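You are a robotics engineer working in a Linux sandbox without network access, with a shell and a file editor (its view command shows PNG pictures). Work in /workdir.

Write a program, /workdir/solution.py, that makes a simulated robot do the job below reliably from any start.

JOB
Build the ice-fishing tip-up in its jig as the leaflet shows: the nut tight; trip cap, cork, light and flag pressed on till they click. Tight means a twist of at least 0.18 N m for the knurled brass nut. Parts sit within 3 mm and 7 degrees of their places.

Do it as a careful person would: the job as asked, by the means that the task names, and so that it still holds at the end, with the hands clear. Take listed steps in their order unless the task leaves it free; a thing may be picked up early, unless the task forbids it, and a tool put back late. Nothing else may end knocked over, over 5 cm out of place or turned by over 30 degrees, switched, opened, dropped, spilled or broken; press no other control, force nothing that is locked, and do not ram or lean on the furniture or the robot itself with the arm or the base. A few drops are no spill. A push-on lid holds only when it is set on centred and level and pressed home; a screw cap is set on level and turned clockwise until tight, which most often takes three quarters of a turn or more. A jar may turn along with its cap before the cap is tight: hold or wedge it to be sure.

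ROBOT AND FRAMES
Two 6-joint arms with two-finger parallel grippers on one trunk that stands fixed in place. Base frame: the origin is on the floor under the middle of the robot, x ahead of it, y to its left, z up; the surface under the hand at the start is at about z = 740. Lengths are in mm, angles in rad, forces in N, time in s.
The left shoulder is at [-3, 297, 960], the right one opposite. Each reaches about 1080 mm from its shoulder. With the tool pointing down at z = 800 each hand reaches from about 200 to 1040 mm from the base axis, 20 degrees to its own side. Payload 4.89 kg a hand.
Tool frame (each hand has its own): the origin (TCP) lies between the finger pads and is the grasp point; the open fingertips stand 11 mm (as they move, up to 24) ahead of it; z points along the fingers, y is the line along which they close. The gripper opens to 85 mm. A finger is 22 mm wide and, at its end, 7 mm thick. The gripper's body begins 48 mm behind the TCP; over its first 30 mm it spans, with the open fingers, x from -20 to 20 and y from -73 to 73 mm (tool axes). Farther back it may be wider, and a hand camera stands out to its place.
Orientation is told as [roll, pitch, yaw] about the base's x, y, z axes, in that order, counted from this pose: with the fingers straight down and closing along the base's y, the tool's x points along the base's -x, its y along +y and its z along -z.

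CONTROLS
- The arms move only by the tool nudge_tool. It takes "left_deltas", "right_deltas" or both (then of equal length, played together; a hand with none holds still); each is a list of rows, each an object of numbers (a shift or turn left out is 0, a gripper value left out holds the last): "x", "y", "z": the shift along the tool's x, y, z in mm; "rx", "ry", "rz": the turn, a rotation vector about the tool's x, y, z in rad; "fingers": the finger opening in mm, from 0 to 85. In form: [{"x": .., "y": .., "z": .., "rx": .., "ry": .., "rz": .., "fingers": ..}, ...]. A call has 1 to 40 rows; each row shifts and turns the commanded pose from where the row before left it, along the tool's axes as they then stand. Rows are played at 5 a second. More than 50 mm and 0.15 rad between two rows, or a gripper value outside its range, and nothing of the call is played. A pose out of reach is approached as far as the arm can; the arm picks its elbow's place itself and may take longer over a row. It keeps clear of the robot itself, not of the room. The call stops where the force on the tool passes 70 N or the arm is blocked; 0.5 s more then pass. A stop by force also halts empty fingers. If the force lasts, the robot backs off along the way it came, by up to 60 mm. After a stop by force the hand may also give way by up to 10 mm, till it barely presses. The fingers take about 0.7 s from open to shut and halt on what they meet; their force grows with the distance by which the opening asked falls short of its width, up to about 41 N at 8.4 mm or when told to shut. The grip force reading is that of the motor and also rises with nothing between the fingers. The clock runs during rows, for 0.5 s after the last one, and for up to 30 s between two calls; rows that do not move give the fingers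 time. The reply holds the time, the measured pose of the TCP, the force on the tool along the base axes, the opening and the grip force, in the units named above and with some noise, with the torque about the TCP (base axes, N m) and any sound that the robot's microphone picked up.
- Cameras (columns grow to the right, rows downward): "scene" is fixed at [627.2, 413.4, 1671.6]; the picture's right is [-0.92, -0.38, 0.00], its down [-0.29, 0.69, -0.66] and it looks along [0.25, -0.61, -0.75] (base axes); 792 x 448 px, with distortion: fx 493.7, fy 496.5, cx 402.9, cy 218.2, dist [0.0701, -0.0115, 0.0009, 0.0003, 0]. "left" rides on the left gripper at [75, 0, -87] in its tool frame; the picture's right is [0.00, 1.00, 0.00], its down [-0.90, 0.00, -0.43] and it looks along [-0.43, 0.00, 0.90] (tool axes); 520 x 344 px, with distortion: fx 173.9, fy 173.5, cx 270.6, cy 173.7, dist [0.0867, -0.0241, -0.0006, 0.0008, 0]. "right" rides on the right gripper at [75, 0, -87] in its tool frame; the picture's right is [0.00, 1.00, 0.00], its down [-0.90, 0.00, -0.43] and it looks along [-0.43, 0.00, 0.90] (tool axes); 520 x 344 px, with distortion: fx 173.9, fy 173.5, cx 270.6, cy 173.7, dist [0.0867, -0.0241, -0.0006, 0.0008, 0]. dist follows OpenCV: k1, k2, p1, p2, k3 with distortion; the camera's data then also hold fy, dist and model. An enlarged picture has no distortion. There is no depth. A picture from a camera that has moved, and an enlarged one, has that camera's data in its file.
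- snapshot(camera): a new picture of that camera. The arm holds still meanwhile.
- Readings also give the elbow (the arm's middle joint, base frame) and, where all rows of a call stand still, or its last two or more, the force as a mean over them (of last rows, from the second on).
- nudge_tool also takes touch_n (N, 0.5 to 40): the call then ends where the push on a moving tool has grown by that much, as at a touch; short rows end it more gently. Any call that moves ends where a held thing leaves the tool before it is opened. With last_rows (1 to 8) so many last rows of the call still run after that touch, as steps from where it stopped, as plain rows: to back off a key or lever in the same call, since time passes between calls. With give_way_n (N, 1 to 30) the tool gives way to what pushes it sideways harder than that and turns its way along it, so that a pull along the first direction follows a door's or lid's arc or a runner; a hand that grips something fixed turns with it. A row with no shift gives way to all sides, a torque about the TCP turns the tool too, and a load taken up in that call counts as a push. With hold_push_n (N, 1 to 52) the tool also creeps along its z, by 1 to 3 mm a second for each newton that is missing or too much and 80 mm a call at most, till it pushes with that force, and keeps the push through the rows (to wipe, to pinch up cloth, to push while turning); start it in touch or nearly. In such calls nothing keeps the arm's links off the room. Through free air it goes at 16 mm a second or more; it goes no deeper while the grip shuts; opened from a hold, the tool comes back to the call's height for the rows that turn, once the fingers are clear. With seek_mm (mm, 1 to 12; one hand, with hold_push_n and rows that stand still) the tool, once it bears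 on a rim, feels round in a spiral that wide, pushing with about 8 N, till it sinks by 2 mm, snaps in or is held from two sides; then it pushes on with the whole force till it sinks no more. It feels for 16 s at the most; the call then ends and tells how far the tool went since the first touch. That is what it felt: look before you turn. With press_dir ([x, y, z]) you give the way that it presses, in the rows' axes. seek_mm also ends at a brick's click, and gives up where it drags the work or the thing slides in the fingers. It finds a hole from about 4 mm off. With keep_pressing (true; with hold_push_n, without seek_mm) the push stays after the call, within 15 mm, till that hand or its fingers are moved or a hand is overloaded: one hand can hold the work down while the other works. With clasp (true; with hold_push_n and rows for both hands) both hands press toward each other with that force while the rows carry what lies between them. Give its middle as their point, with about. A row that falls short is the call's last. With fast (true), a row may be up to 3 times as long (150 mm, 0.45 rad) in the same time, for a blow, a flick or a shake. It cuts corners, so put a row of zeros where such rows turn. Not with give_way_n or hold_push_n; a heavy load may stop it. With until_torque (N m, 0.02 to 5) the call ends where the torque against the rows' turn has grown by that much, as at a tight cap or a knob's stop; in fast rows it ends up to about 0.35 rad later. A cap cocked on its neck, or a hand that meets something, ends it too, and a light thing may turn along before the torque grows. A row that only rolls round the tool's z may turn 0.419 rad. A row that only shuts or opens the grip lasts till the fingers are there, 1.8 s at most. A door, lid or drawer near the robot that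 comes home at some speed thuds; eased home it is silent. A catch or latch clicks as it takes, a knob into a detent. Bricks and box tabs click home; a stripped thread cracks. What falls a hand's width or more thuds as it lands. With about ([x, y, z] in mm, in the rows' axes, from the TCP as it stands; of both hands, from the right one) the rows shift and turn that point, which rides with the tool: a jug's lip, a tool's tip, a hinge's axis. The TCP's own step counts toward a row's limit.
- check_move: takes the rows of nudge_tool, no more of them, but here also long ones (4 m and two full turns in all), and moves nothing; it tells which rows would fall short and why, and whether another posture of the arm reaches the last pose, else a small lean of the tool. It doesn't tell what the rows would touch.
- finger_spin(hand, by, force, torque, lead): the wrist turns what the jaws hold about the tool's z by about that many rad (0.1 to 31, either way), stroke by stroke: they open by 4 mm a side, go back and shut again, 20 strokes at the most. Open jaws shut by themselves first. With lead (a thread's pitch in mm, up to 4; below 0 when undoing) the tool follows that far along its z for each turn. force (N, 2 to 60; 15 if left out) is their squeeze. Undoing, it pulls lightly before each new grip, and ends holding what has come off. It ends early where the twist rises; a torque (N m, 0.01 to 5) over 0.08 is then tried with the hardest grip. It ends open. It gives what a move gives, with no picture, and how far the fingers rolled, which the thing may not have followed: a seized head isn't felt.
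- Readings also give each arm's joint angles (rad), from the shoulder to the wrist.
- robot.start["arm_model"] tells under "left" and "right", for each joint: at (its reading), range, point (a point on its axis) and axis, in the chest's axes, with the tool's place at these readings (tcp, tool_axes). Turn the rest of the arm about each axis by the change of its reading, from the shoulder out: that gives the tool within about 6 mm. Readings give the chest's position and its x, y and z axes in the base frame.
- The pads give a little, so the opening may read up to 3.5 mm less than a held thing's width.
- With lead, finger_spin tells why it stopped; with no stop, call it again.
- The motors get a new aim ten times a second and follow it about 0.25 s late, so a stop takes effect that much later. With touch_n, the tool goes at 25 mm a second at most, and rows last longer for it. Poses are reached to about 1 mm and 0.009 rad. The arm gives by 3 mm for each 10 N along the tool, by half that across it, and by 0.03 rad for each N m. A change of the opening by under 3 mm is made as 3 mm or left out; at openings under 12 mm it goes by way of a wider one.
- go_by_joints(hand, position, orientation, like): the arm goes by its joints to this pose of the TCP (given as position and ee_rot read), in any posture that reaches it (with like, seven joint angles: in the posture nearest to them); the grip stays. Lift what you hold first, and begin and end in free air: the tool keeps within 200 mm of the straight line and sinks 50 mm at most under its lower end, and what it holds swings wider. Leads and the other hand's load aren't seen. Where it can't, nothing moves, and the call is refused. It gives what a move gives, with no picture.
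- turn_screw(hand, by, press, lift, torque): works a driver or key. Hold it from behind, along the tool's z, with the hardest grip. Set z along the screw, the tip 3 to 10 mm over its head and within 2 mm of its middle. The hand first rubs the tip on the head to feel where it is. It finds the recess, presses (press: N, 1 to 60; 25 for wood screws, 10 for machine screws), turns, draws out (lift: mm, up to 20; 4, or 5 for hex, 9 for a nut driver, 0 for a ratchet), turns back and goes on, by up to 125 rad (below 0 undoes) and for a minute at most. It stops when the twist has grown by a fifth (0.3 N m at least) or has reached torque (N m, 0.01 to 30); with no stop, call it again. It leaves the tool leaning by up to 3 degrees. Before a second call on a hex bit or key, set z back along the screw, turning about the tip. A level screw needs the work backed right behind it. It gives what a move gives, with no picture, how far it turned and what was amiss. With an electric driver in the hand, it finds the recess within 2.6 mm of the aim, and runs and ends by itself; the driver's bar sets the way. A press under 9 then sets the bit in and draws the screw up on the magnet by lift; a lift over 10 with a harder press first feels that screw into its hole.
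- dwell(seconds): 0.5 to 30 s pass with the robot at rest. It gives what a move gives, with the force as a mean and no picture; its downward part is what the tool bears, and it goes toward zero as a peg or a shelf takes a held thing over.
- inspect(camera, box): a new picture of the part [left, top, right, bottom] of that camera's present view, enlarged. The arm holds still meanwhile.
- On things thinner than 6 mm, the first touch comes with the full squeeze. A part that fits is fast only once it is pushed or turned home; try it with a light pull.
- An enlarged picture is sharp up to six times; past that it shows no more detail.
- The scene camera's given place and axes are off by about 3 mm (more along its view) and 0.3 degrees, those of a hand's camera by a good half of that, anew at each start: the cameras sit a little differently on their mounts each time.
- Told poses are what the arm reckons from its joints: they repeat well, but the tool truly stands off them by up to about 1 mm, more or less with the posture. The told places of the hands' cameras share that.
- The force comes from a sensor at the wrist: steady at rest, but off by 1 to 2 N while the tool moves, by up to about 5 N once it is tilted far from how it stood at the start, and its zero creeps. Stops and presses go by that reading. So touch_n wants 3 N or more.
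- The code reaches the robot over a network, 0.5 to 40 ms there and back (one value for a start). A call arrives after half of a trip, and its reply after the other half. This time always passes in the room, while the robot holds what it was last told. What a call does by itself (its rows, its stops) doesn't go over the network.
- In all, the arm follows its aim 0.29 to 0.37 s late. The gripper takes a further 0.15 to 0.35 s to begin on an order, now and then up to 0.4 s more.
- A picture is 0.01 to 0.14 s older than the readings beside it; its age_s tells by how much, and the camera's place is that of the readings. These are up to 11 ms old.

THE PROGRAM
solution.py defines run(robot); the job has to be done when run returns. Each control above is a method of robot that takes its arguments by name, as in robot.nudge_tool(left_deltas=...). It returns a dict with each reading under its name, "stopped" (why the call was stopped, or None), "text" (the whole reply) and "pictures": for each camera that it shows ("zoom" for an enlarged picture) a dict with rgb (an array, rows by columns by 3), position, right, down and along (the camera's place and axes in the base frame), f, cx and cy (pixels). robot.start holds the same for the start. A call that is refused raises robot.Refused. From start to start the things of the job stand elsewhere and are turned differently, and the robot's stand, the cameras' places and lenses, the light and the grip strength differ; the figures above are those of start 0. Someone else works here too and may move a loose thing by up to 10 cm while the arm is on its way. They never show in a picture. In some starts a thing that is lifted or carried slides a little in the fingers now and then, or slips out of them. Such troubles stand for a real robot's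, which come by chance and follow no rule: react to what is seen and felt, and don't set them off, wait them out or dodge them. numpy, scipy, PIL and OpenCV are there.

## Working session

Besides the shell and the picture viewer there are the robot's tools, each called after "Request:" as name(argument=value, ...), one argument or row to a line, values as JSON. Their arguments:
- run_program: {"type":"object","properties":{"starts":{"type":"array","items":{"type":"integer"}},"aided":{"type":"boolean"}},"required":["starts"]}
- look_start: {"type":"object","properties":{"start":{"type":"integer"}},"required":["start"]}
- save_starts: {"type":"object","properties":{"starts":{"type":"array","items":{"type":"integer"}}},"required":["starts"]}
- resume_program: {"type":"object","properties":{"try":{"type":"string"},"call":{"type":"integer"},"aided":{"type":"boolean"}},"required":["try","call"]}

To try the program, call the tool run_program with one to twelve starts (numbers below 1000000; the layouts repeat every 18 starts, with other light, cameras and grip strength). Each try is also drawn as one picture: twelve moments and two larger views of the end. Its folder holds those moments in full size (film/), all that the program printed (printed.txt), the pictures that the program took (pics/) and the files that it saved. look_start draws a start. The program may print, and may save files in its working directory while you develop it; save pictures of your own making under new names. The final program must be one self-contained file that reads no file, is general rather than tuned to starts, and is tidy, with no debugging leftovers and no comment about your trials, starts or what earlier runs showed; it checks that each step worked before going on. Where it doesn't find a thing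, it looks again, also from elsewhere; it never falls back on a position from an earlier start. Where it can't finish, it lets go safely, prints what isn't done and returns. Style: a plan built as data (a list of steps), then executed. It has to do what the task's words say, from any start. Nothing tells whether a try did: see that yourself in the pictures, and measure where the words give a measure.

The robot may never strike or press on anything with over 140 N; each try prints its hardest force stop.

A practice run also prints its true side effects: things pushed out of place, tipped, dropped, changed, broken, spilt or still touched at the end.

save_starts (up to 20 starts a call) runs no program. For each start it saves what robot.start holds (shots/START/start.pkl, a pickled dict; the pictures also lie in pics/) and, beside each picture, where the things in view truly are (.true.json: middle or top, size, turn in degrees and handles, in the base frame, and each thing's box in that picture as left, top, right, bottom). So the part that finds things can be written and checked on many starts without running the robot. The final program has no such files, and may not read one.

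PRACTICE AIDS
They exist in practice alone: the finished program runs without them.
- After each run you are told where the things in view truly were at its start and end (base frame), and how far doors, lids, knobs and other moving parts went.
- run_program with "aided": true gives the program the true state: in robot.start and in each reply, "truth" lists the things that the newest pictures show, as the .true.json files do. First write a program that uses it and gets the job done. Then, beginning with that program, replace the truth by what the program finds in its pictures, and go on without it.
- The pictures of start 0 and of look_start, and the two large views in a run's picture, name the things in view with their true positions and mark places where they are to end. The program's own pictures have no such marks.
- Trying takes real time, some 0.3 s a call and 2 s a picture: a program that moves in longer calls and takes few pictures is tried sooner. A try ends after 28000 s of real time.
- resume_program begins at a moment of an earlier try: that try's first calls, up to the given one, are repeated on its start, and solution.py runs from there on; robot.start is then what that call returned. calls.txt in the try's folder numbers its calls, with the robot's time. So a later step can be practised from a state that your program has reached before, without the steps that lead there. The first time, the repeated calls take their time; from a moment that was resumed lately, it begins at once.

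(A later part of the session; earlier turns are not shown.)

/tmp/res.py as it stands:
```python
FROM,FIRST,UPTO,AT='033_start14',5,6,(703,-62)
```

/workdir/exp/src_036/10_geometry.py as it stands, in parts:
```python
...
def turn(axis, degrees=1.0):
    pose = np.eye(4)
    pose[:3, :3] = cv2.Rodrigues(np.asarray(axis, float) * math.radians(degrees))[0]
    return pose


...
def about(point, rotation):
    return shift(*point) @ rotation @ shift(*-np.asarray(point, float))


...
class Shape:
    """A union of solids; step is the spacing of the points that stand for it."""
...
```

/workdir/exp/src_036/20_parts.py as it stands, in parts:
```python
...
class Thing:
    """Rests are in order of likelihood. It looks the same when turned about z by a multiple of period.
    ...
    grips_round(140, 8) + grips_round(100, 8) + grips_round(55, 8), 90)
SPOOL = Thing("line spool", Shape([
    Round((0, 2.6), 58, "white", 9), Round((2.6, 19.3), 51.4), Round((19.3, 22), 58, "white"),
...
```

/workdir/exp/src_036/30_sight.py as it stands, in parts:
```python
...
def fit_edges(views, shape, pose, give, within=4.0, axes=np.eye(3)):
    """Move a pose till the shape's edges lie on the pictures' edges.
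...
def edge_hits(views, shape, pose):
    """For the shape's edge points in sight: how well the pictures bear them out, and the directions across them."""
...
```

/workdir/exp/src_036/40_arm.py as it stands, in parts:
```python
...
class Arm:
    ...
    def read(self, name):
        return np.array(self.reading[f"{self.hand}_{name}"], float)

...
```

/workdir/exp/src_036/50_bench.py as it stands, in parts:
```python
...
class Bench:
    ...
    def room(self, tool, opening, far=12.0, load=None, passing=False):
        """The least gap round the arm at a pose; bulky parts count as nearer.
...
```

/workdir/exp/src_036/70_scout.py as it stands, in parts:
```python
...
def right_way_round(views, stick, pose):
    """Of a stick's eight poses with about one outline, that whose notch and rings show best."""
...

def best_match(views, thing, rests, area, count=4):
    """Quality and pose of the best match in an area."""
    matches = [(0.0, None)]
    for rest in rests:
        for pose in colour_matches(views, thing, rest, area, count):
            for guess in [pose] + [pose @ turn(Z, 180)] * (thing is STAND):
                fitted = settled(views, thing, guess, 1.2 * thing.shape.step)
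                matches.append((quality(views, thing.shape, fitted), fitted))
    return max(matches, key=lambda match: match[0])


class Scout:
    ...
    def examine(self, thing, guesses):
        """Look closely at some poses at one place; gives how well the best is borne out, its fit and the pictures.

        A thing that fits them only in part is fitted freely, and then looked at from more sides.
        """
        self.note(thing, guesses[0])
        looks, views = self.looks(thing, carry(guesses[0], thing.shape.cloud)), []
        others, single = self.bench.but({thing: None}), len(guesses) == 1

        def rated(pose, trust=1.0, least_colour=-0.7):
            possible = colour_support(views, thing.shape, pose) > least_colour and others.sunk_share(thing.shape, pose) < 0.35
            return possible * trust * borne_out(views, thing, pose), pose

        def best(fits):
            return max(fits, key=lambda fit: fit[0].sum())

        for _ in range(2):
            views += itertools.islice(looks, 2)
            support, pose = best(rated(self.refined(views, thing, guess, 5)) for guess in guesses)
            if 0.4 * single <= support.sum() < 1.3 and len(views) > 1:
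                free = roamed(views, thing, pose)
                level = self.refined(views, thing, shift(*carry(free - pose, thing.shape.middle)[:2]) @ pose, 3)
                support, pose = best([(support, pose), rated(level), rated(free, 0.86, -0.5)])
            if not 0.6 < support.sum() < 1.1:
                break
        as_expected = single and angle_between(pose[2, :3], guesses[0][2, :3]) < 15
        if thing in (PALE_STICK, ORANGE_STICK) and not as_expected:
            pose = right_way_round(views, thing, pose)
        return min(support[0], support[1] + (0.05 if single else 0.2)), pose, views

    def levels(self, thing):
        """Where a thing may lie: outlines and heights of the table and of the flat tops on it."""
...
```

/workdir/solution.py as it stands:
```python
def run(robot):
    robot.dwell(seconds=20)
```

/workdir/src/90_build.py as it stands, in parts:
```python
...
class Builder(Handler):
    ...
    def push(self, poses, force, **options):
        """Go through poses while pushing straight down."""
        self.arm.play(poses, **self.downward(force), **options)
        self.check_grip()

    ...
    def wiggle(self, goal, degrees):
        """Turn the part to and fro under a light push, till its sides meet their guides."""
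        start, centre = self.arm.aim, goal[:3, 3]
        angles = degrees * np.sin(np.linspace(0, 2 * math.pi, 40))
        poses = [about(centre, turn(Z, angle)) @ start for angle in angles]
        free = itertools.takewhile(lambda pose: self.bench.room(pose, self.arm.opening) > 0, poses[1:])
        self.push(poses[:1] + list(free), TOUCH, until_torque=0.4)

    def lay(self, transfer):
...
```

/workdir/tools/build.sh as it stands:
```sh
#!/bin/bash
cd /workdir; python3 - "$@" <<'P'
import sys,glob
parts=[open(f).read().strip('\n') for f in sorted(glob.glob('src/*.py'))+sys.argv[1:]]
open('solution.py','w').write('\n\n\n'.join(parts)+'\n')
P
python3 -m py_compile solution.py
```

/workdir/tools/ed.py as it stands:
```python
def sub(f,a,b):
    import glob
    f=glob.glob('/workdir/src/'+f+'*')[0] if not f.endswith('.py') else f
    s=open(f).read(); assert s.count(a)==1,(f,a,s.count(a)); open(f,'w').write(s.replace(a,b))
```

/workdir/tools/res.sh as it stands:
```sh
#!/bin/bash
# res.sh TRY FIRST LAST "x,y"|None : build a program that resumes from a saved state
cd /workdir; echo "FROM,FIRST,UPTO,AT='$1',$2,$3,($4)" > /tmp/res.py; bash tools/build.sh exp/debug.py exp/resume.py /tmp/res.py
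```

```bash
cd /workdir && cat > /tmp/e.py <<'P'
exec(open('tools/ed.py').read())
sub('70','''def best_match(views, thing, rests, area, count=4):''','''def roll_of(views, pose):
    """Degrees by which a lying shaft has rolled from a pose, as its square foot shows."""
    give = np.array([0.7, 0.7, 0.7, 0.1, 0.1, 0.01])

    def merit(roll):
        fit = fit_edges(views, SHAFT_FOOT, pose @ turn(Z, roll), give, 2, pose[:3, :3])
        return (edge_hits(views, SHAFT_FOOT, fit)[0] - 0.3).sum()

    return max(sorted(range(-45, 45, 5), key=abs), key=merit)


def best_match(views, thing, rests, area, count=4):''')
sub('70','''            pose = right_way_round(views, thing, pose)
''','''            pose = right_way_round(views, thing, pose)
        if thing is SHAFT and pose[2, 2] < 0.5:
            pose = pose @ turn(Z, roll_of(views, pose))
''')
sub('20','''SPOOL = Thing("line spool"''','''SHAFT_FOOT = Shape(SHAFT.shape.solids[:2], 1.5)
SPOOL = Thing("line spool"''')
sub('90','''        angles = degrees * np.sin(np.linspace(0, 2 * math.pi, 40))
        poses = [about(centre, turn(Z, angle)) @ start for angle in angles]
        free = itertools.takewhile(lambda pose: self.bench.room(pose, self.arm.opening) > 0, poses[1:])
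        self.push(poses[:1] + list(free), TOUCH, until_torque=0.4)
''','''
        def turned(angle):
            return about(centre, turn(Z, angle)) @ start

        def is_free(angle):
            return self.bench.room(turned(angle), self.arm.opening) > 0

        limits = [max(itertools.takewhile(is_free, np.linspace(0, way * degrees, 11)[1:]), key=abs, default=0) for way in (-1, 1)]
        angles = np.clip(degrees * np.sin(np.linspace(0, 2 * math.pi, 40)), *limits)
        self.push([turned(angle) for angle in angles], TOUCH, until_torque=0.4)
''')
P
python3 /tmp/e.py && cat src/40_arm.py && ls runs | tail -40 && grep -n "INJECT\|STEP" runs/036_start0/log.txt | head -20
```

```text
# ---------------------------------------------------------------------------
# The working arm: its shape, its kinematics and its moves.
# ---------------------------------------------------------------------------

HAND, OTHER_HAND = "right", "left"
JOINTS = [0, 1, 3, 4, 5, 6]
PAD_WIDTH = 22.0
ARM_RADIUS, WRIST_RADIUS = 61.0, 44.0
CAMERA_MOUNT = shift(75, 0, -87) @ turn(Y, -25.5) @ turn(Z, 90)


class Trouble(Exception):
    """Something that keeps a step from being done."""


def fingertip(opening):
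    """How far the fingertips stand ahead of the TCP."""
    return float(np.interp(opening, (0, 20, 28, 40, 60, 72, 85), (23.8, 23.7, 23.3, 22.0, 18.6, 15.3, 11.0)))


def link(start, end, width, thickness):
    """A bar between two points."""
    start, end = np.array(start, float), np.array(end, float)
    ends = (-thickness / 2, np.linalg.norm(end - start) + thickness / 2)
    return Block(width, thickness, ends, pose=shift(*start) @ swing(Z, end - start))


@lru_cache(maxsize=None)
def fingers_shape(opening):
    half, tip = opening / 2, fingertip(opening)
    solids = [Block(36, 52, (-70, -48)), Block(40, 86, (-106, -66))]
    for side in (-1, 1):
        knuckle = (0, side * (58 + opening / 16), -70 - opening / 4)
        solids += [Block(PAD_WIDTH, (side * half, side * (half + 7.5)), (tip - 38, tip)),
                   Block(20, (side * (half + 7), side * (half + 13.5)), (tip - 50, tip - 7)),
                   link((0, side * 13, -82), (0, side * (half + 8), tip - 47), 36, 13),
                   link(knuckle, (0, side * (half + 25), tip - 51), 28, 14)]
    return Shape(solids, 8)


GRIPPER_BODY = Shape([
    Round((-300, -104), 78), Block((-56, -30), 34, (-126, -84)),
    Block(28, 30, 28, pose=shift(82, 0, -102) @ turn(Y, -25.5)), link((36, 0, -123), (72, 0, -106), 14, 14)], 10)


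class Kinematics:
    """A six-joint arm with three parallel middle joints, elbow up."""

    def __init__(self, model, chest):
        points, axes = np.array(model["point"])[JOINTS] + chest, np.array(model["axis"])[JOINTS]
        flat = points - np.outer((points - points[0]) @ axes[1], axes[1])
        self.base, self.limits = points[0], np.array(model["range"])[JOINTS]
        self.upper, self.fore = (np.linalg.norm(flat[i + 1] - flat[i]) for i in (1, 2))
        self.aside = (points[4] - points[0]) @ axes[1]
        self.wrist = abs((points[5] - points[4]) @ axes[4])
        self.tool = abs((np.array(model["tcp"]) + chest - points[4]) @ axes[5])
        self.reach = self.upper + self.fore + math.hypot(self.wrist, self.tool)

    def frames(self, q):
        """Elbow, the wrist's three corners and the tool's pose."""
        out = np.array([math.cos(q[0]), math.sin(q[0]), 0])
        side = cross(Z, out)
        upper, fore, axis = (math.sin(a) * out + math.cos(a) * Z
                             for a in (q[1], q[1] + q[2], q[1] + q[2] - q[3] + math.pi / 2))
        elbow = self.base + self.upper * upper
        first = elbow + self.fore * fore
        second = first + self.aside * side
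        third = second + self.wrist * axis
        z = math.sin(q[4]) * cross(side, axis) + math.cos(q[4]) * side
        x = -math.cos(q[5]) * axis - math.sin(q[5]) * cross(z, axis)
        pose = np.eye(4)
        pose[:3] = np.column_stack([x, cross(z, x), z, third + self.tool * z])
        return elbow, first, second, third, pose

    def pose(self, q):
        return self.frames(q)[-1]

    def joints(self, pose, spare=0.0):
        """Joint angles for a pose, or None unless it is reached with some mm to spare."""
        x, z = pose[:3, 0], pose[:3, 2]
        centre = pose[:3, 3] - self.tool * z - self.base
        radius = math.hypot(*centre[:2])
        if radius < 2 * self.aside:
            return None
        pan = math.atan2(centre[1], centre[0]) - math.asin(self.aside / radius)
        out, side = np.array([math.cos(pan), math.sin(pan), 0]), np.array([-math.sin(pan), math.cos(pan), 0])
        if abs(z @ side) > 0.94:
            return None
        axis = unit(cross(z, side))
        first = centre - self.wrist * axis
        far, high = first @ out, first[2]
        span = math.hypot(far, high)
        if not 200 < span < self.upper + self.fore - 4 - spare:
            return None
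        elbow = math.acos((span ** 2 - self.upper ** 2 - self.fore ** 2) / (2 * self.upper * self.fore))
        shoulder = math.atan2(far, high) - math.asin(self.fore * math.sin(elbow) / span)
        pitch = shoulder + elbow + math.pi / 2 - math.atan2(axis @ out, axis[2])
        q = np.array([pan, shoulder, elbow, pitch, math.acos(z @ side), math.atan2(axis @ pose[:3, 1], -axis @ x)])
        margin = 0.03 + spare * 0.01
        return q if ((q > self.limits[:, 0] + margin) & (q < self.limits[:, 1] - margin)).all() else None

    def links(self, q):
        """Points along the middle of the arm's long links, and of the wrist housings."""
        elbow, first, second, third, _ = self.frames(q)
        side, axis = unit(second - first), unit(third - second)
        arm = [np.linspace((self.base + elbow) / 2, elbow, 8) + 138 * side, np.linspace(elbow, elbow + 138 * side, 5),
               np.linspace(elbow, first + 8 * unit(first - elbow), 20) + 7 * side]
        wrist = [np.linspace(first - 28 * side, second, 8), np.linspace(second - 28 * axis, third, 6)]
        return np.vstack(arm), np.vstack(wrist)


def straight(start, end, step=40.0, turn_step=0.13):
    """Poses along the straight way to end, without start."""
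    twist = turn_of(inverse(start) @ end)
    way = end[:3, 3] - start[:3, 3]
    n = max(1, math.ceil(max(np.linalg.norm(way) / step, np.linalg.norm(twist) / turn_step)))
    return [shift(*(way * k / n)) @ start @ turn(np.degrees(twist) * k / n) for k in range(1, n + 1)]


class Arm:
    """Sends poses to a hand as rows, and keeps its latest readings."""

    def __init__(self, robot, hand):
        self.robot, self.hand = robot, hand
        self.reading = robot.start
        self.aim = self.pose
        self.lens = robot.start["pictures"][hand]
        self.mount = CAMERA_MOUNT
        self.heard = ""

    def read(self, name):
        return np.array(self.reading[f"{self.hand}_{name}"], float)

    @property
    def pose(self):
        pose = shift(*self.read("position"))
        pose[:3, :3] = Rotation.from_euler("xyz", self.read("ee_rot")).as_matrix()
        return pose @ FINGERS_DOWN

    @property
    def opening(self):
        return float(self.read("width"))

    def call(self, control, **arguments):
        """Run a control and tell why it was stopped; afterwards the commanded pose is taken to lie near the measured one."""
        try:
            self.reading = getattr(self.robot, control)(**arguments)
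        except self.robot.Refused as refusal:
            self.aim = self.pose
            raise Trouble(f"a call was refused ({refusal})") from refusal
        self.heard += self.reading["text"]
        pose = self.pose
        lead = np.clip(self.aim[:3, 3] - pose[:3, 3], -0.6, 0.6)
        lean = np.clip(turn_of(self.aim @ inverse(pose)), -0.0045, 0.0045)
        self.aim = shift(*lead) @ about(pose[:3, 3], turn(np.degrees(lean))) @ pose
        return self.reading["stopped"] or ("a link touches something" if "leant on" in self.reading["text"] else None)

    def play(self, poses, fingers=None, **options):
        """Go through the poses; tells why the motion was stopped, or None."""
        for first in range(0, len(poses), 40):
            rows = []
            for pose in poses[first:first + 40]:
                delta = inverse(self.aim) @ pose
                rows.append(dict(zip(("x", "y", "z", "rx", "ry", "rz"), map(float, [*delta[:3, 3], *turn_of(delta)]))))
                self.aim = pose
            if fingers is not None:
                rows[0]["fingers"] = float(fingers)
            if stopped := self.call("nudge_tool", **{f"{self.hand}_deltas": rows}, **options):
                return stopped
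        return None

    def line(self, goal, step=40.0, **options):
        return self.play(straight(self.aim, goal, step), **options)

    def settle(self, goal, point=np.zeros(3)):
        """Go to a pose in free air, and work off what a point of the tool's frame is still off by."""
        for attempt in range(4):
            error = carry(goal, point) - carry(self.pose, point)
            if np.linalg.norm(turn_of(goal @ inverse(self.pose))) > 0.009 or np.linalg.norm(error) > 3:
                aim = goal
            elif np.linalg.norm(error * (1, 1, 0.6)) > 0.45 + 0.1 * attempt:
                aim = shift(*0.7 * error) @ self.aim
            else:
                return
            if self.line(aim):
                return

    def fingers(self, opening):
        self.play([self.aim], fingers=opening)

    def zoom(self, box):
        """A picture of a part of the camera's frame, as a view that remembers the tool's pose."""
        picture = self.robot.inspect(camera=self.hand, box=[int(round(v)) for v in box])["pictures"]["zoom"]
        tool = shift(*self.read("position"))
        axes = Rotation.from_matrix(np.column_stack([picture[k] for k in ("right", "down", "along")])).as_matrix()
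        tool[:3, :3] = axes @ CAMERA_MOUNT[:3, :3].T
        return View(picture, tool, self.mount, fingers_shape(round(self.opening)))

    def look(self, points, border=8.0):
        """The largest picture that holds the points with a border (mm) round them."""
        local = carry(inverse(self.pose @ self.mount), points)
        local = local[local[:, 2] > 20] if (local[:, 2] > 20).any() else np.array([Z * 100])
        flat = np.clip(local[:, :2] / local[:, 2:], -1.6, 1.6)
        square = np.minimum((flat ** 2).sum(axis=1, keepdims=True), 2.0)
        uv = flat * (1 + self.lens["dist"][0] * square + self.lens["dist"][1] * square ** 2) * self.lens["f"]
        uv += self.lens["cx"], self.lens["cy"]
        size = np.array(self.lens["rgb"].shape[1::-1])
        margin = border * self.lens["f"] / np.median(local[:, 2])
        low, high = np.clip(uv.min(axis=0) - margin, 0, size), np.clip(uv.max(axis=0) + margin, 0, size)
        half = size / 2 * np.clip(((high - low) / size).max(), 1 / 5.5, 1)
        middle = np.clip((low + high) / 2, half, size - half)
        return self.zoom([*(middle - half), *(middle + half)])
032_start219
032_start220
032_start221
032_start222
032_start223
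033_start1
033_start10
033_start11
033_start13
033_start14
033_start16
033_start2
033_start5
033_start7
033_start8
034_start300
034_start301
034_start302
034_start303
034_start304
034_start305
034_start306
034_start307
034_start308
034_start309
034_start310
034_start311
035_start14
036_start0
036_start12
036_start14
036_start15
036_start17
036_start3
036_start4
036_start6
036_start7
036_start9
037_start4
038_start12
36:STEP 0 spool shaft call 43
52:INJECT will drop ['steel top washer', 'red drag washer', 'pale cross stick', 'spool shaft']
54:INJECT drop spool shaft at share 0.75 [ 851. -243. 1038.]
197:STEP 1 line spool call 186
228:STEP 2 red drag washer call 213
242:INJECT drop red drag washer at share 0.00 [867.   4. 836.]
286:STEP 3 black guide tube call 266
314:STEP 4 pale cross stick call 290
328:INJECT drop pale cross stick at share 0.00 [ 667. -130.  825.]
364:STEP 5 orange flag stick call 334
392:STEP 6 steel top washer call 358
408:INJECT drop steel top washer at share 0.00 [869.  59. 837.]
451:STEP 7 knurled brass nut call 412
512:STEP 8 black trip cap call 465
540:STEP 9 hook cork call 489
575:STEP 10 green strike light call 520
630:STEP 11 red signal flag call 568
```

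```bash
cd /workdir && sed -n 50,197p runs/036_start0/log.txt | grep -v "^  [0-9]" | cut -c1-200; cat exp/resume.py; sed -n 50,60p runs/036_start0/log.txt | cut -c1-200
```

```text
> enter  [359s]
INJECT will drop ['steel top washer', 'red drag washer', 'pale cross stick', 'spool shaft']
INJECT drop spool shaft at share 0.75 [ 851. -243. 1038.]
PRINT Setback: injected drop.
> locate spool shaft [367s]
FIT 4 confirm shaft moved [ 0.1 -0.9  2. ] [-0.2  0.4  0.1] edge 0.17/0.13 at [ 851.  -243.9  742.1] err [122.3  26.1  71.3] n1 score 0.17 up [-0. -0.  1.]
> search  [378s]
FIT 5 confirm shaft moved [ 0.8  0.1 -0. ] [ 0.  -0.1 -0.2] edge 0.50/0.40 at [ 804.9 -254.2  755.7] err [-1.7  0.6 -0.4] n2 score 0.50 up [-0.5  0.9 -0.1]
> take spool shaft cost 2.1 w8 tilt 45/49 slide 0.0 goal [ 889.1 -234.3  745.4] [464s]
FIT 6 hover shaft moved [ 0.  -0.   0.1] [-0.   0.1 -0. ] edge 0.61/0.39 at [ 804.9 -254.2  755.6] err [-1.7  0.6 -0.3] 
FIT 7 learn shaft moved [ 0.1  0.2 -0.1] [ 0.  -0.2  0.1] edge 0.71/0.55 at [ 804.8 -254.2  755.9] err [-1.7  0.5 -0.3] misread [ 0.1  0.  -0.1] None
> enter  [478s]
FIT 8 slide shaft moved [0. 0. 0.] [-0.  0. -0.] edge 0.69/0.52 at [ 889.3 -234.7  781.8] err [-0.5  0.5  1. ] shift 0.4
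   lower [12] from [ 0.3 -0.5 28.7] lean [-0.3  0.1 -0.1] height 24.2
FIT 9 slide shaft moved [-0. -0. -0.] [-0.  0. -0.] edge 0.73/0.59 at [ 889.6 -233.7  780.4] err [-0.4  0.4 -0.4] shift 0.8
   lower [12] from [-0.   0.5 29. ] lean [-0.2 -0.1 -0. ] height 22.8
FIT 10 slide shaft moved [-0. -0. -0.] [ 0. -0. -0.] edge 0.71/0.60 at [ 889.  -233.8  780.9] err [-0.6  0.8 -0.8] shift 0.8
   lower [12] from [ 0.   0.2 29.2] lean [ 0.1  0.1 -0.1] height 23.3
> feel  [508s]
   lower [12] from [-1.9 -1.2 22.2] lean [ 0.3 -0.5  1.9] height 22.4
FIT 11 slide shaft moved [-1.5 -0.1 -2.8] [-0.1  6.  -0.2] edge 0.85/0.83 at [ 890.9 -231.6  781.9] err [-0.5  0.5  0.6] shift 5.5
FIT 12 slide shaft moved [0. 0. 0.] [ 0. -0.  0.] edge 0.85/0.67 at [ 888.  -232.6  781.2] err [-0.4  0.6 -0.6] shift 0.0
   lower [12] from [-0.6 -0.7 28.7] lean [ 0.4  0.3 -0.2] height 23.4
> wiggle  [542s]
   lower [12] from [ 0.4 -0.2 22. ] lean [ 0.1 -0.3 33.6] height 22.1
FIT 13 slide shaft moved [0. 0. 0.] [ 0. -0. -0.] edge 0.78/0.45 at [ 889.5 -234.5  780.1] err [-0.3  0.4 -0.6] shift 0.5
   lower [12] from [-0.4 -0.2 29.3] lean [ 0.1  0.1 -0.2] height 23.3
> feel  [556s]
   lower [12] from [-2.3 -0.6 21.7] lean [ 0.5 -0.   2.4] height 21.8
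PRINT Setback: the spool shaft doesn't go in.
> set_down  [573s]
   lower [10] from [ 0.8  0.3 31.2] lean [-0.3  0.2  0.1] height 10.6
   lower [-6.   3.5] from [ 1.   0.5 10.6] lean [-0.2  0.2  0.1] height 6.3
FIT 14 seat shaft moved [0. 0. 0.] [-0.  0.  0.] edge 0.08/0.06 at [ 889.1 -234.3  745.4] err [165.1  35.6  74.7] yaw 0.1/-54.0 NOT FOUND
> locate spool shaft [589s]
FIT 15 confirm shaft moved [-4.5 -0.  -3.6] [-35.9  -9.7  -5. ] edge 0.51/0.45 at [ 800.3 -256.   756.8] err [-1.2  0.6 -3.4] n1 score 0.44 up [ 0.1  1.  -0.1]
> search  [672s]
FIT 16 confirm shaft moved [ 0.2  0.4 -1.1] [-2.1 -1.5 -0.6] edge 0.67/0.64 at [ 799.2 -255.3  756.8] err [-2.3  0.  -1.1] n6 score 0.57 up [-1.   0.  -0.1]
> take spool shaft cost 6.3 w8 tilt 46/51 slide 0.0 goal [ 889.1 -234.3  745.4] [707s]
FIT 17 hover shaft moved [ 0.1 -0.1 -0. ] [-0.   0.  -0.1] edge 0.64/0.63 at [ 799.3 -255.6  756.7] err [-2.2 -0.1 -1.1] 
FIT 18 learn shaft moved [ 0.   0.4 -0.1] [0.2 0.3 0.4] edge 0.75/0.51 at [ 799.3 -255.5  756.4] err [-2.4  0.4 -1. ] misread [-0.9 -0.   0.4] None
> enter  [716s]
FIT 19 slide shaft moved [0. 0. 0.] [ 0. -0. -0.] edge 0.73/0.70 at [ 889.3 -234.   780.7] err [-0.4 -0.3 -0.1] shift 0.3
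   lower [12] from [ 0.2  0.3 29.3] lean [ 0.3 -0.1 -0.2] height 21.9
FIT 20 slide shaft moved [-1.4 -0.1  0.5] [-0.2 -1.4 -0.2] edge 0.68/0.42 at [ 886.7 -233.9  779.9] err [-0.9  0.7 -0.9] shift 1.2
   lower [12] from [-0.2 -0.4 29.7] lean [-0.3  0.2  0.1] height 23.7
FIT 21 slide shaft moved [ 1.2 -0.1  0.2] [-0.1  1.4 -0.1] edge 0.79/0.60 at [ 892.5 -234.9  780.1] err [ 0.4  0.1 -0.7] shift 1.3
   lower [12] from [ 0.1 -0.6 29.1] lean [ 0.  -0.2  0.2] height 21.8
> feel  [751s]
   lower [-0.7] from [ 1.4 -1.4  0.3] lean [-0.6  0.1 -0.8] height 0.2
FIT 22 seat shaft moved [ 0.  -0.5 -0.8] [ 0.1 -0.   0. ] edge 0.87/0.81 at [ 889.2 -234.6  744.7] err [-0.9  0.1 -0.1] yaw 0.1/0.0 askew False fastened False
STEP 1 line spool call 186
def run(robot):
    robot=Spy(robot); S=pickle.load(open(f'/workdir/runs/{FROM}/state_build{FIRST}.pkl','rb'))
    K=Kinematics.__new__(Kinematics); K.__dict__.update(S['kin'])
    b=Builder.__new__(Builder); arm=b.arm=Arm.__new__(Arm)
    arm.robot,arm.hand,arm.reading,arm.lens,arm.mount,arm.heard=robot,HAND,robot.start,S['lens'],S['mount'],''
    arm.aim=arm.pose
    b.bench=Bench(K,{NAMES[n]:p for n,p in S['poses'].items()},S['stands'],S['mat'])
    if AT is not None: p=PLAN[FIRST].part; b.note(p,shift(*AT,TABLE)@p.laid(p.rests[-1]))
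    try:
        for st in PLAN[FIRST:UPTO+1]: b.persist(b.build,st)
    except Trouble as e: print('gave up',e)
    b.withdraw()
  56  n7  t=132 p=[909.7, -459.3, 952.8] F=[-0.4, -0.3, -2.2] w=7.9 
> enter  [359s]
INJECT will drop ['steel top washer', 'red drag washer', 'pale cross stick', 'spool shaft']
  57  n13  t=136 p=[850.8, -243.1, 1037.9] F=[0.0, -0.5, -0.7] w=7.9 
INJECT drop spool shaft at share 0.75 [ 851. -243. 1038.]
  58  n1 f16  t=137 p=[850.8, -243.2, 1037.6] F=[-0.2, 0.0, 0.4] w=16.1 heard: thud
  59  n1 f0  t=138 p=[850.8, -243.3, 1037.6] F=[0.1, 0.1, 0.4] w=0.0 
PRINT Setback: injected drop.
  60 dwell n0 {'seconds': 1.5} t=140 p=[850.8, -243.2, 1037.6] F=[-0.2, -0.3, 0.5] w=0.0 
  61  n1 f18  t=142 p=[850.8, -243.3, 1037.6] F=[0.1, 0.1, 0.1] w=18.0 
  62  n5 {'touch_n': 10.0} t=145 p=[850.0, -243.4, 1097.7] F=[0.0, -0.2, -0.6] w=18.0 
```

```bash
cd /workdir && bash tools/res.sh 036_start0 0 0 "851,-243" && sed -n 58,66p runs/036_start0/calls.txt | cut -c1-150
```

```text
58 136.9 s nudge_tool
59 138.4 s nudge_tool
60 140.4 s dwell
61 141.7 s nudge_tool
62 144.8 s nudge_tool
63 146.7 s nudge_tool
64 148.7 s nudge_tool
65 148.7 s inspect
66 152.2 s nudge_tool
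```

Request:
resume_program(
  try="036_start0",
  call=62,
  aided=true,
)

```text
start 0: the program ran to its end; ended at 276 s after 54 calls; force stops 0; side effects: none; picture: runs/039_start0/film.png
truly, at the start (base frame, mm): spool shaft middle [910.0, -460.0, 824.0], turned -90.0 degrees; line spool middle [983.0, -267.0, 758.0], turned -64.0 degrees; red drag washer middle [870.0, 10.0, 756.0], turned -90.0 degrees; black guide tube middle [778.0, -403.0, 758.0], turned -75.0 degrees; pale cross stick middle [664.0, -103.0, 750.0], turned 100.0 degrees; orange flag stick middle [798.0, -26.0, 750.0], turned 76.0 degrees; steel top washer middle [870.0, 65.0, 756.0], turned -90.0 degrees; knurled brass nut middle [976.0, -386.0, 747.0], turned -80.0 degrees; black trip cap middle [956.0, -677.0, 749.0], turned 109.0 degrees; red signal flag middle [886.0, -724.0, 746.0], turned -23.0 degrees; green strike light middle [672.0, -324.0, 749.0], turned -155.0 degrees; hook cork middle [755.0, -338.0, 749.0], turned 11.0 degrees
truly, at the end (base frame, mm): spool shaft middle [890.0, -235.0, 824.0], turned 0.0 degrees; line spool middle [983.0, -267.0, 758.0], turned -64.0 degrees; red drag washer middle [870.0, 10.0, 756.0], turned -90.0 degrees; black guide tube middle [778.0, -403.0, 758.0], turned -75.0 degrees; pale cross stick middle [664.0, -103.0, 750.0], turned 100.0 degrees; orange flag stick middle [798.0, -26.0, 750.0], turned 76.0 degrees; steel top washer middle [870.0, 65.0, 756.0], turned -90.0 degrees; knurled brass nut middle [976.0, -386.0, 747.0], turned -80.0 degrees; black trip cap middle [956.0, -677.0, 749.0], turned 109.0 degrees; red signal flag middle [886.0, -724.0, 746.0], turned -23.0 degrees; green strike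 light middle [672.0, -324.0, 749.0], turned -155.0 degrees; hook cork middle [755.0, -338.0, 749.0], turned 11.0 degrees
```

```bash
cd /workdir && grep -v "^  [0-9]" runs/039_start0/log.txt | cut -c1-200
```

```text
STEP 0 spool shaft call 0
> locate spool shaft [64s]
FIT 1 confirm shaft moved [ 1.4 -0.3 -0.5] [15.   0.3  1. ] edge 0.12/0.08 at [ 773.4 -246.1  755.5] err [123.4  26.7  -0.1] n1 score 0.11 up [-0.3  1.  -0.1]
> search  [76s]
FIT 2 confirm shaft moved [-0.4  0.8  0.4] [-9.8 -2.2 -1.1] edge 0.55/0.42 at [ 803.8 -253.8  757.1] err [-2.7  0.7  0.3] n6 score 0.53 up [-1.   0.2 -0.1]
> take spool shaft cost 2.9 w8 tilt 45/50 slide 0.0 goal [ 889.1 -234.3  745.4] [103s]
FIT 3 hover shaft moved [ 0.2 -0.1  0.2] [-0.1 -0.2 -0.1] edge 0.54/0.39 at [ 804.  -254.   757.5] err [-2.4  0.6  0.5] 
FIT 4 learn shaft moved [0.  0.1 0.1] [-0.   0.2 -0. ] edge 0.71/0.35 at [ 804.1 -254.1  757.1] err [-2.4 -0.2  0.4] misread [0.3 0.  1.1] None
> enter  [113s]
FIT 5 slide shaft moved [-0. -0. -0.] [0. 0. 0.] edge 0.76/0.76 at [ 890.7 -234.8  781.4] err [-0.7  0.1 -0.4] shift 0.3
   lower [12] from [ 0.5 -0.2 29.1] lean [-0.  -0.1  0. ] height 20.5
FIT 6 slide shaft moved [-1.4  0.1  0.1] [-0.1 -1.2 -0.1] edge 0.68/0.46 at [ 887.9 -233.6  782.5] err [-1.7  0.   1.8] shift 1.2
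   lower [12] from [ 0.5  0.3 28.9] lean [0. 0. 0.] height 25.2
FIT 7 slide shaft moved [ 1.3 -0.1  0.6] [0.  1.1 0. ] edge 0.76/0.63 at [ 893.4 -235.3  779.8] err [ 0.6 -0.2  0. ] shift 1.4
   lower [12] from [ 0.6 -0.  28.7] lean [-0.1 -0.  -0.1] height 20.0
> feel  [138s]
   lower [-1.8] from [ 0.6 -0.6 -0.8] lean [ 0.6 -1.2  0.7] height -0.9
FIT 8 seat shaft moved [-0.3  0.1 -0.3] [ 0.1 -0.1  0. ] edge 0.87/0.80 at [ 889.  -234.   745.2] err [-1.2  0.7  0.4] yaw 0.1/0.0 askew False fastened False
> withdraw  [167s]
```

```bash
cd /workdir && bash tools/build.sh && cp solution.py exp/solution_040.py && rm -rf exp/src_040 && cp -r src exp/src_040 && wc -l solution.py && grep -n -i "debug\|pickle\|open(\|truth\|trial\|imwrite" solution.py; python3 -m pyflakes solution.py 2>/dev/null; sed -n 1,40p solution.py
```

```text
2396 solution.py
import heapq
import itertools
import math
from dataclasses import dataclass, field, replace
from functools import cached_property, lru_cache, partial

import cv2
import numpy as np
from scipy.spatial.transform import Rotation

# ---------------------------------------------------------------------------
# Frames. A pose is a 4 x 4 matrix; lengths are in mm, turns in degrees.
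# ---------------------------------------------------------------------------

X, Y, Z = np.eye(3)
FINGERS_DOWN = np.diag([-1.0, 1.0, -1.0, 1.0])


def unit(v):
    return v / np.maximum(np.linalg.norm(v, axis=-1, keepdims=True), 1e-9)


def shift(x=0.0, y=0.0, z=0.0):
    pose = np.eye(4)
    pose[:3, 3] = x, y, z
    return pose


def turn(axis, degrees=1.0):
    pose = np.eye(4)
    pose[:3, :3] = cv2.Rodrigues(np.asarray(axis, float) * math.radians(degrees))[0]
    return pose


def inverse(pose):
    return np.linalg.inv(pose)


def cross(a, b):
    return np.array([a[1] * b[2] - a[2] * b[1], a[2] * b[0] - a[0] * b[2], a[0] * b[1] - a[1] * b[0]])
```

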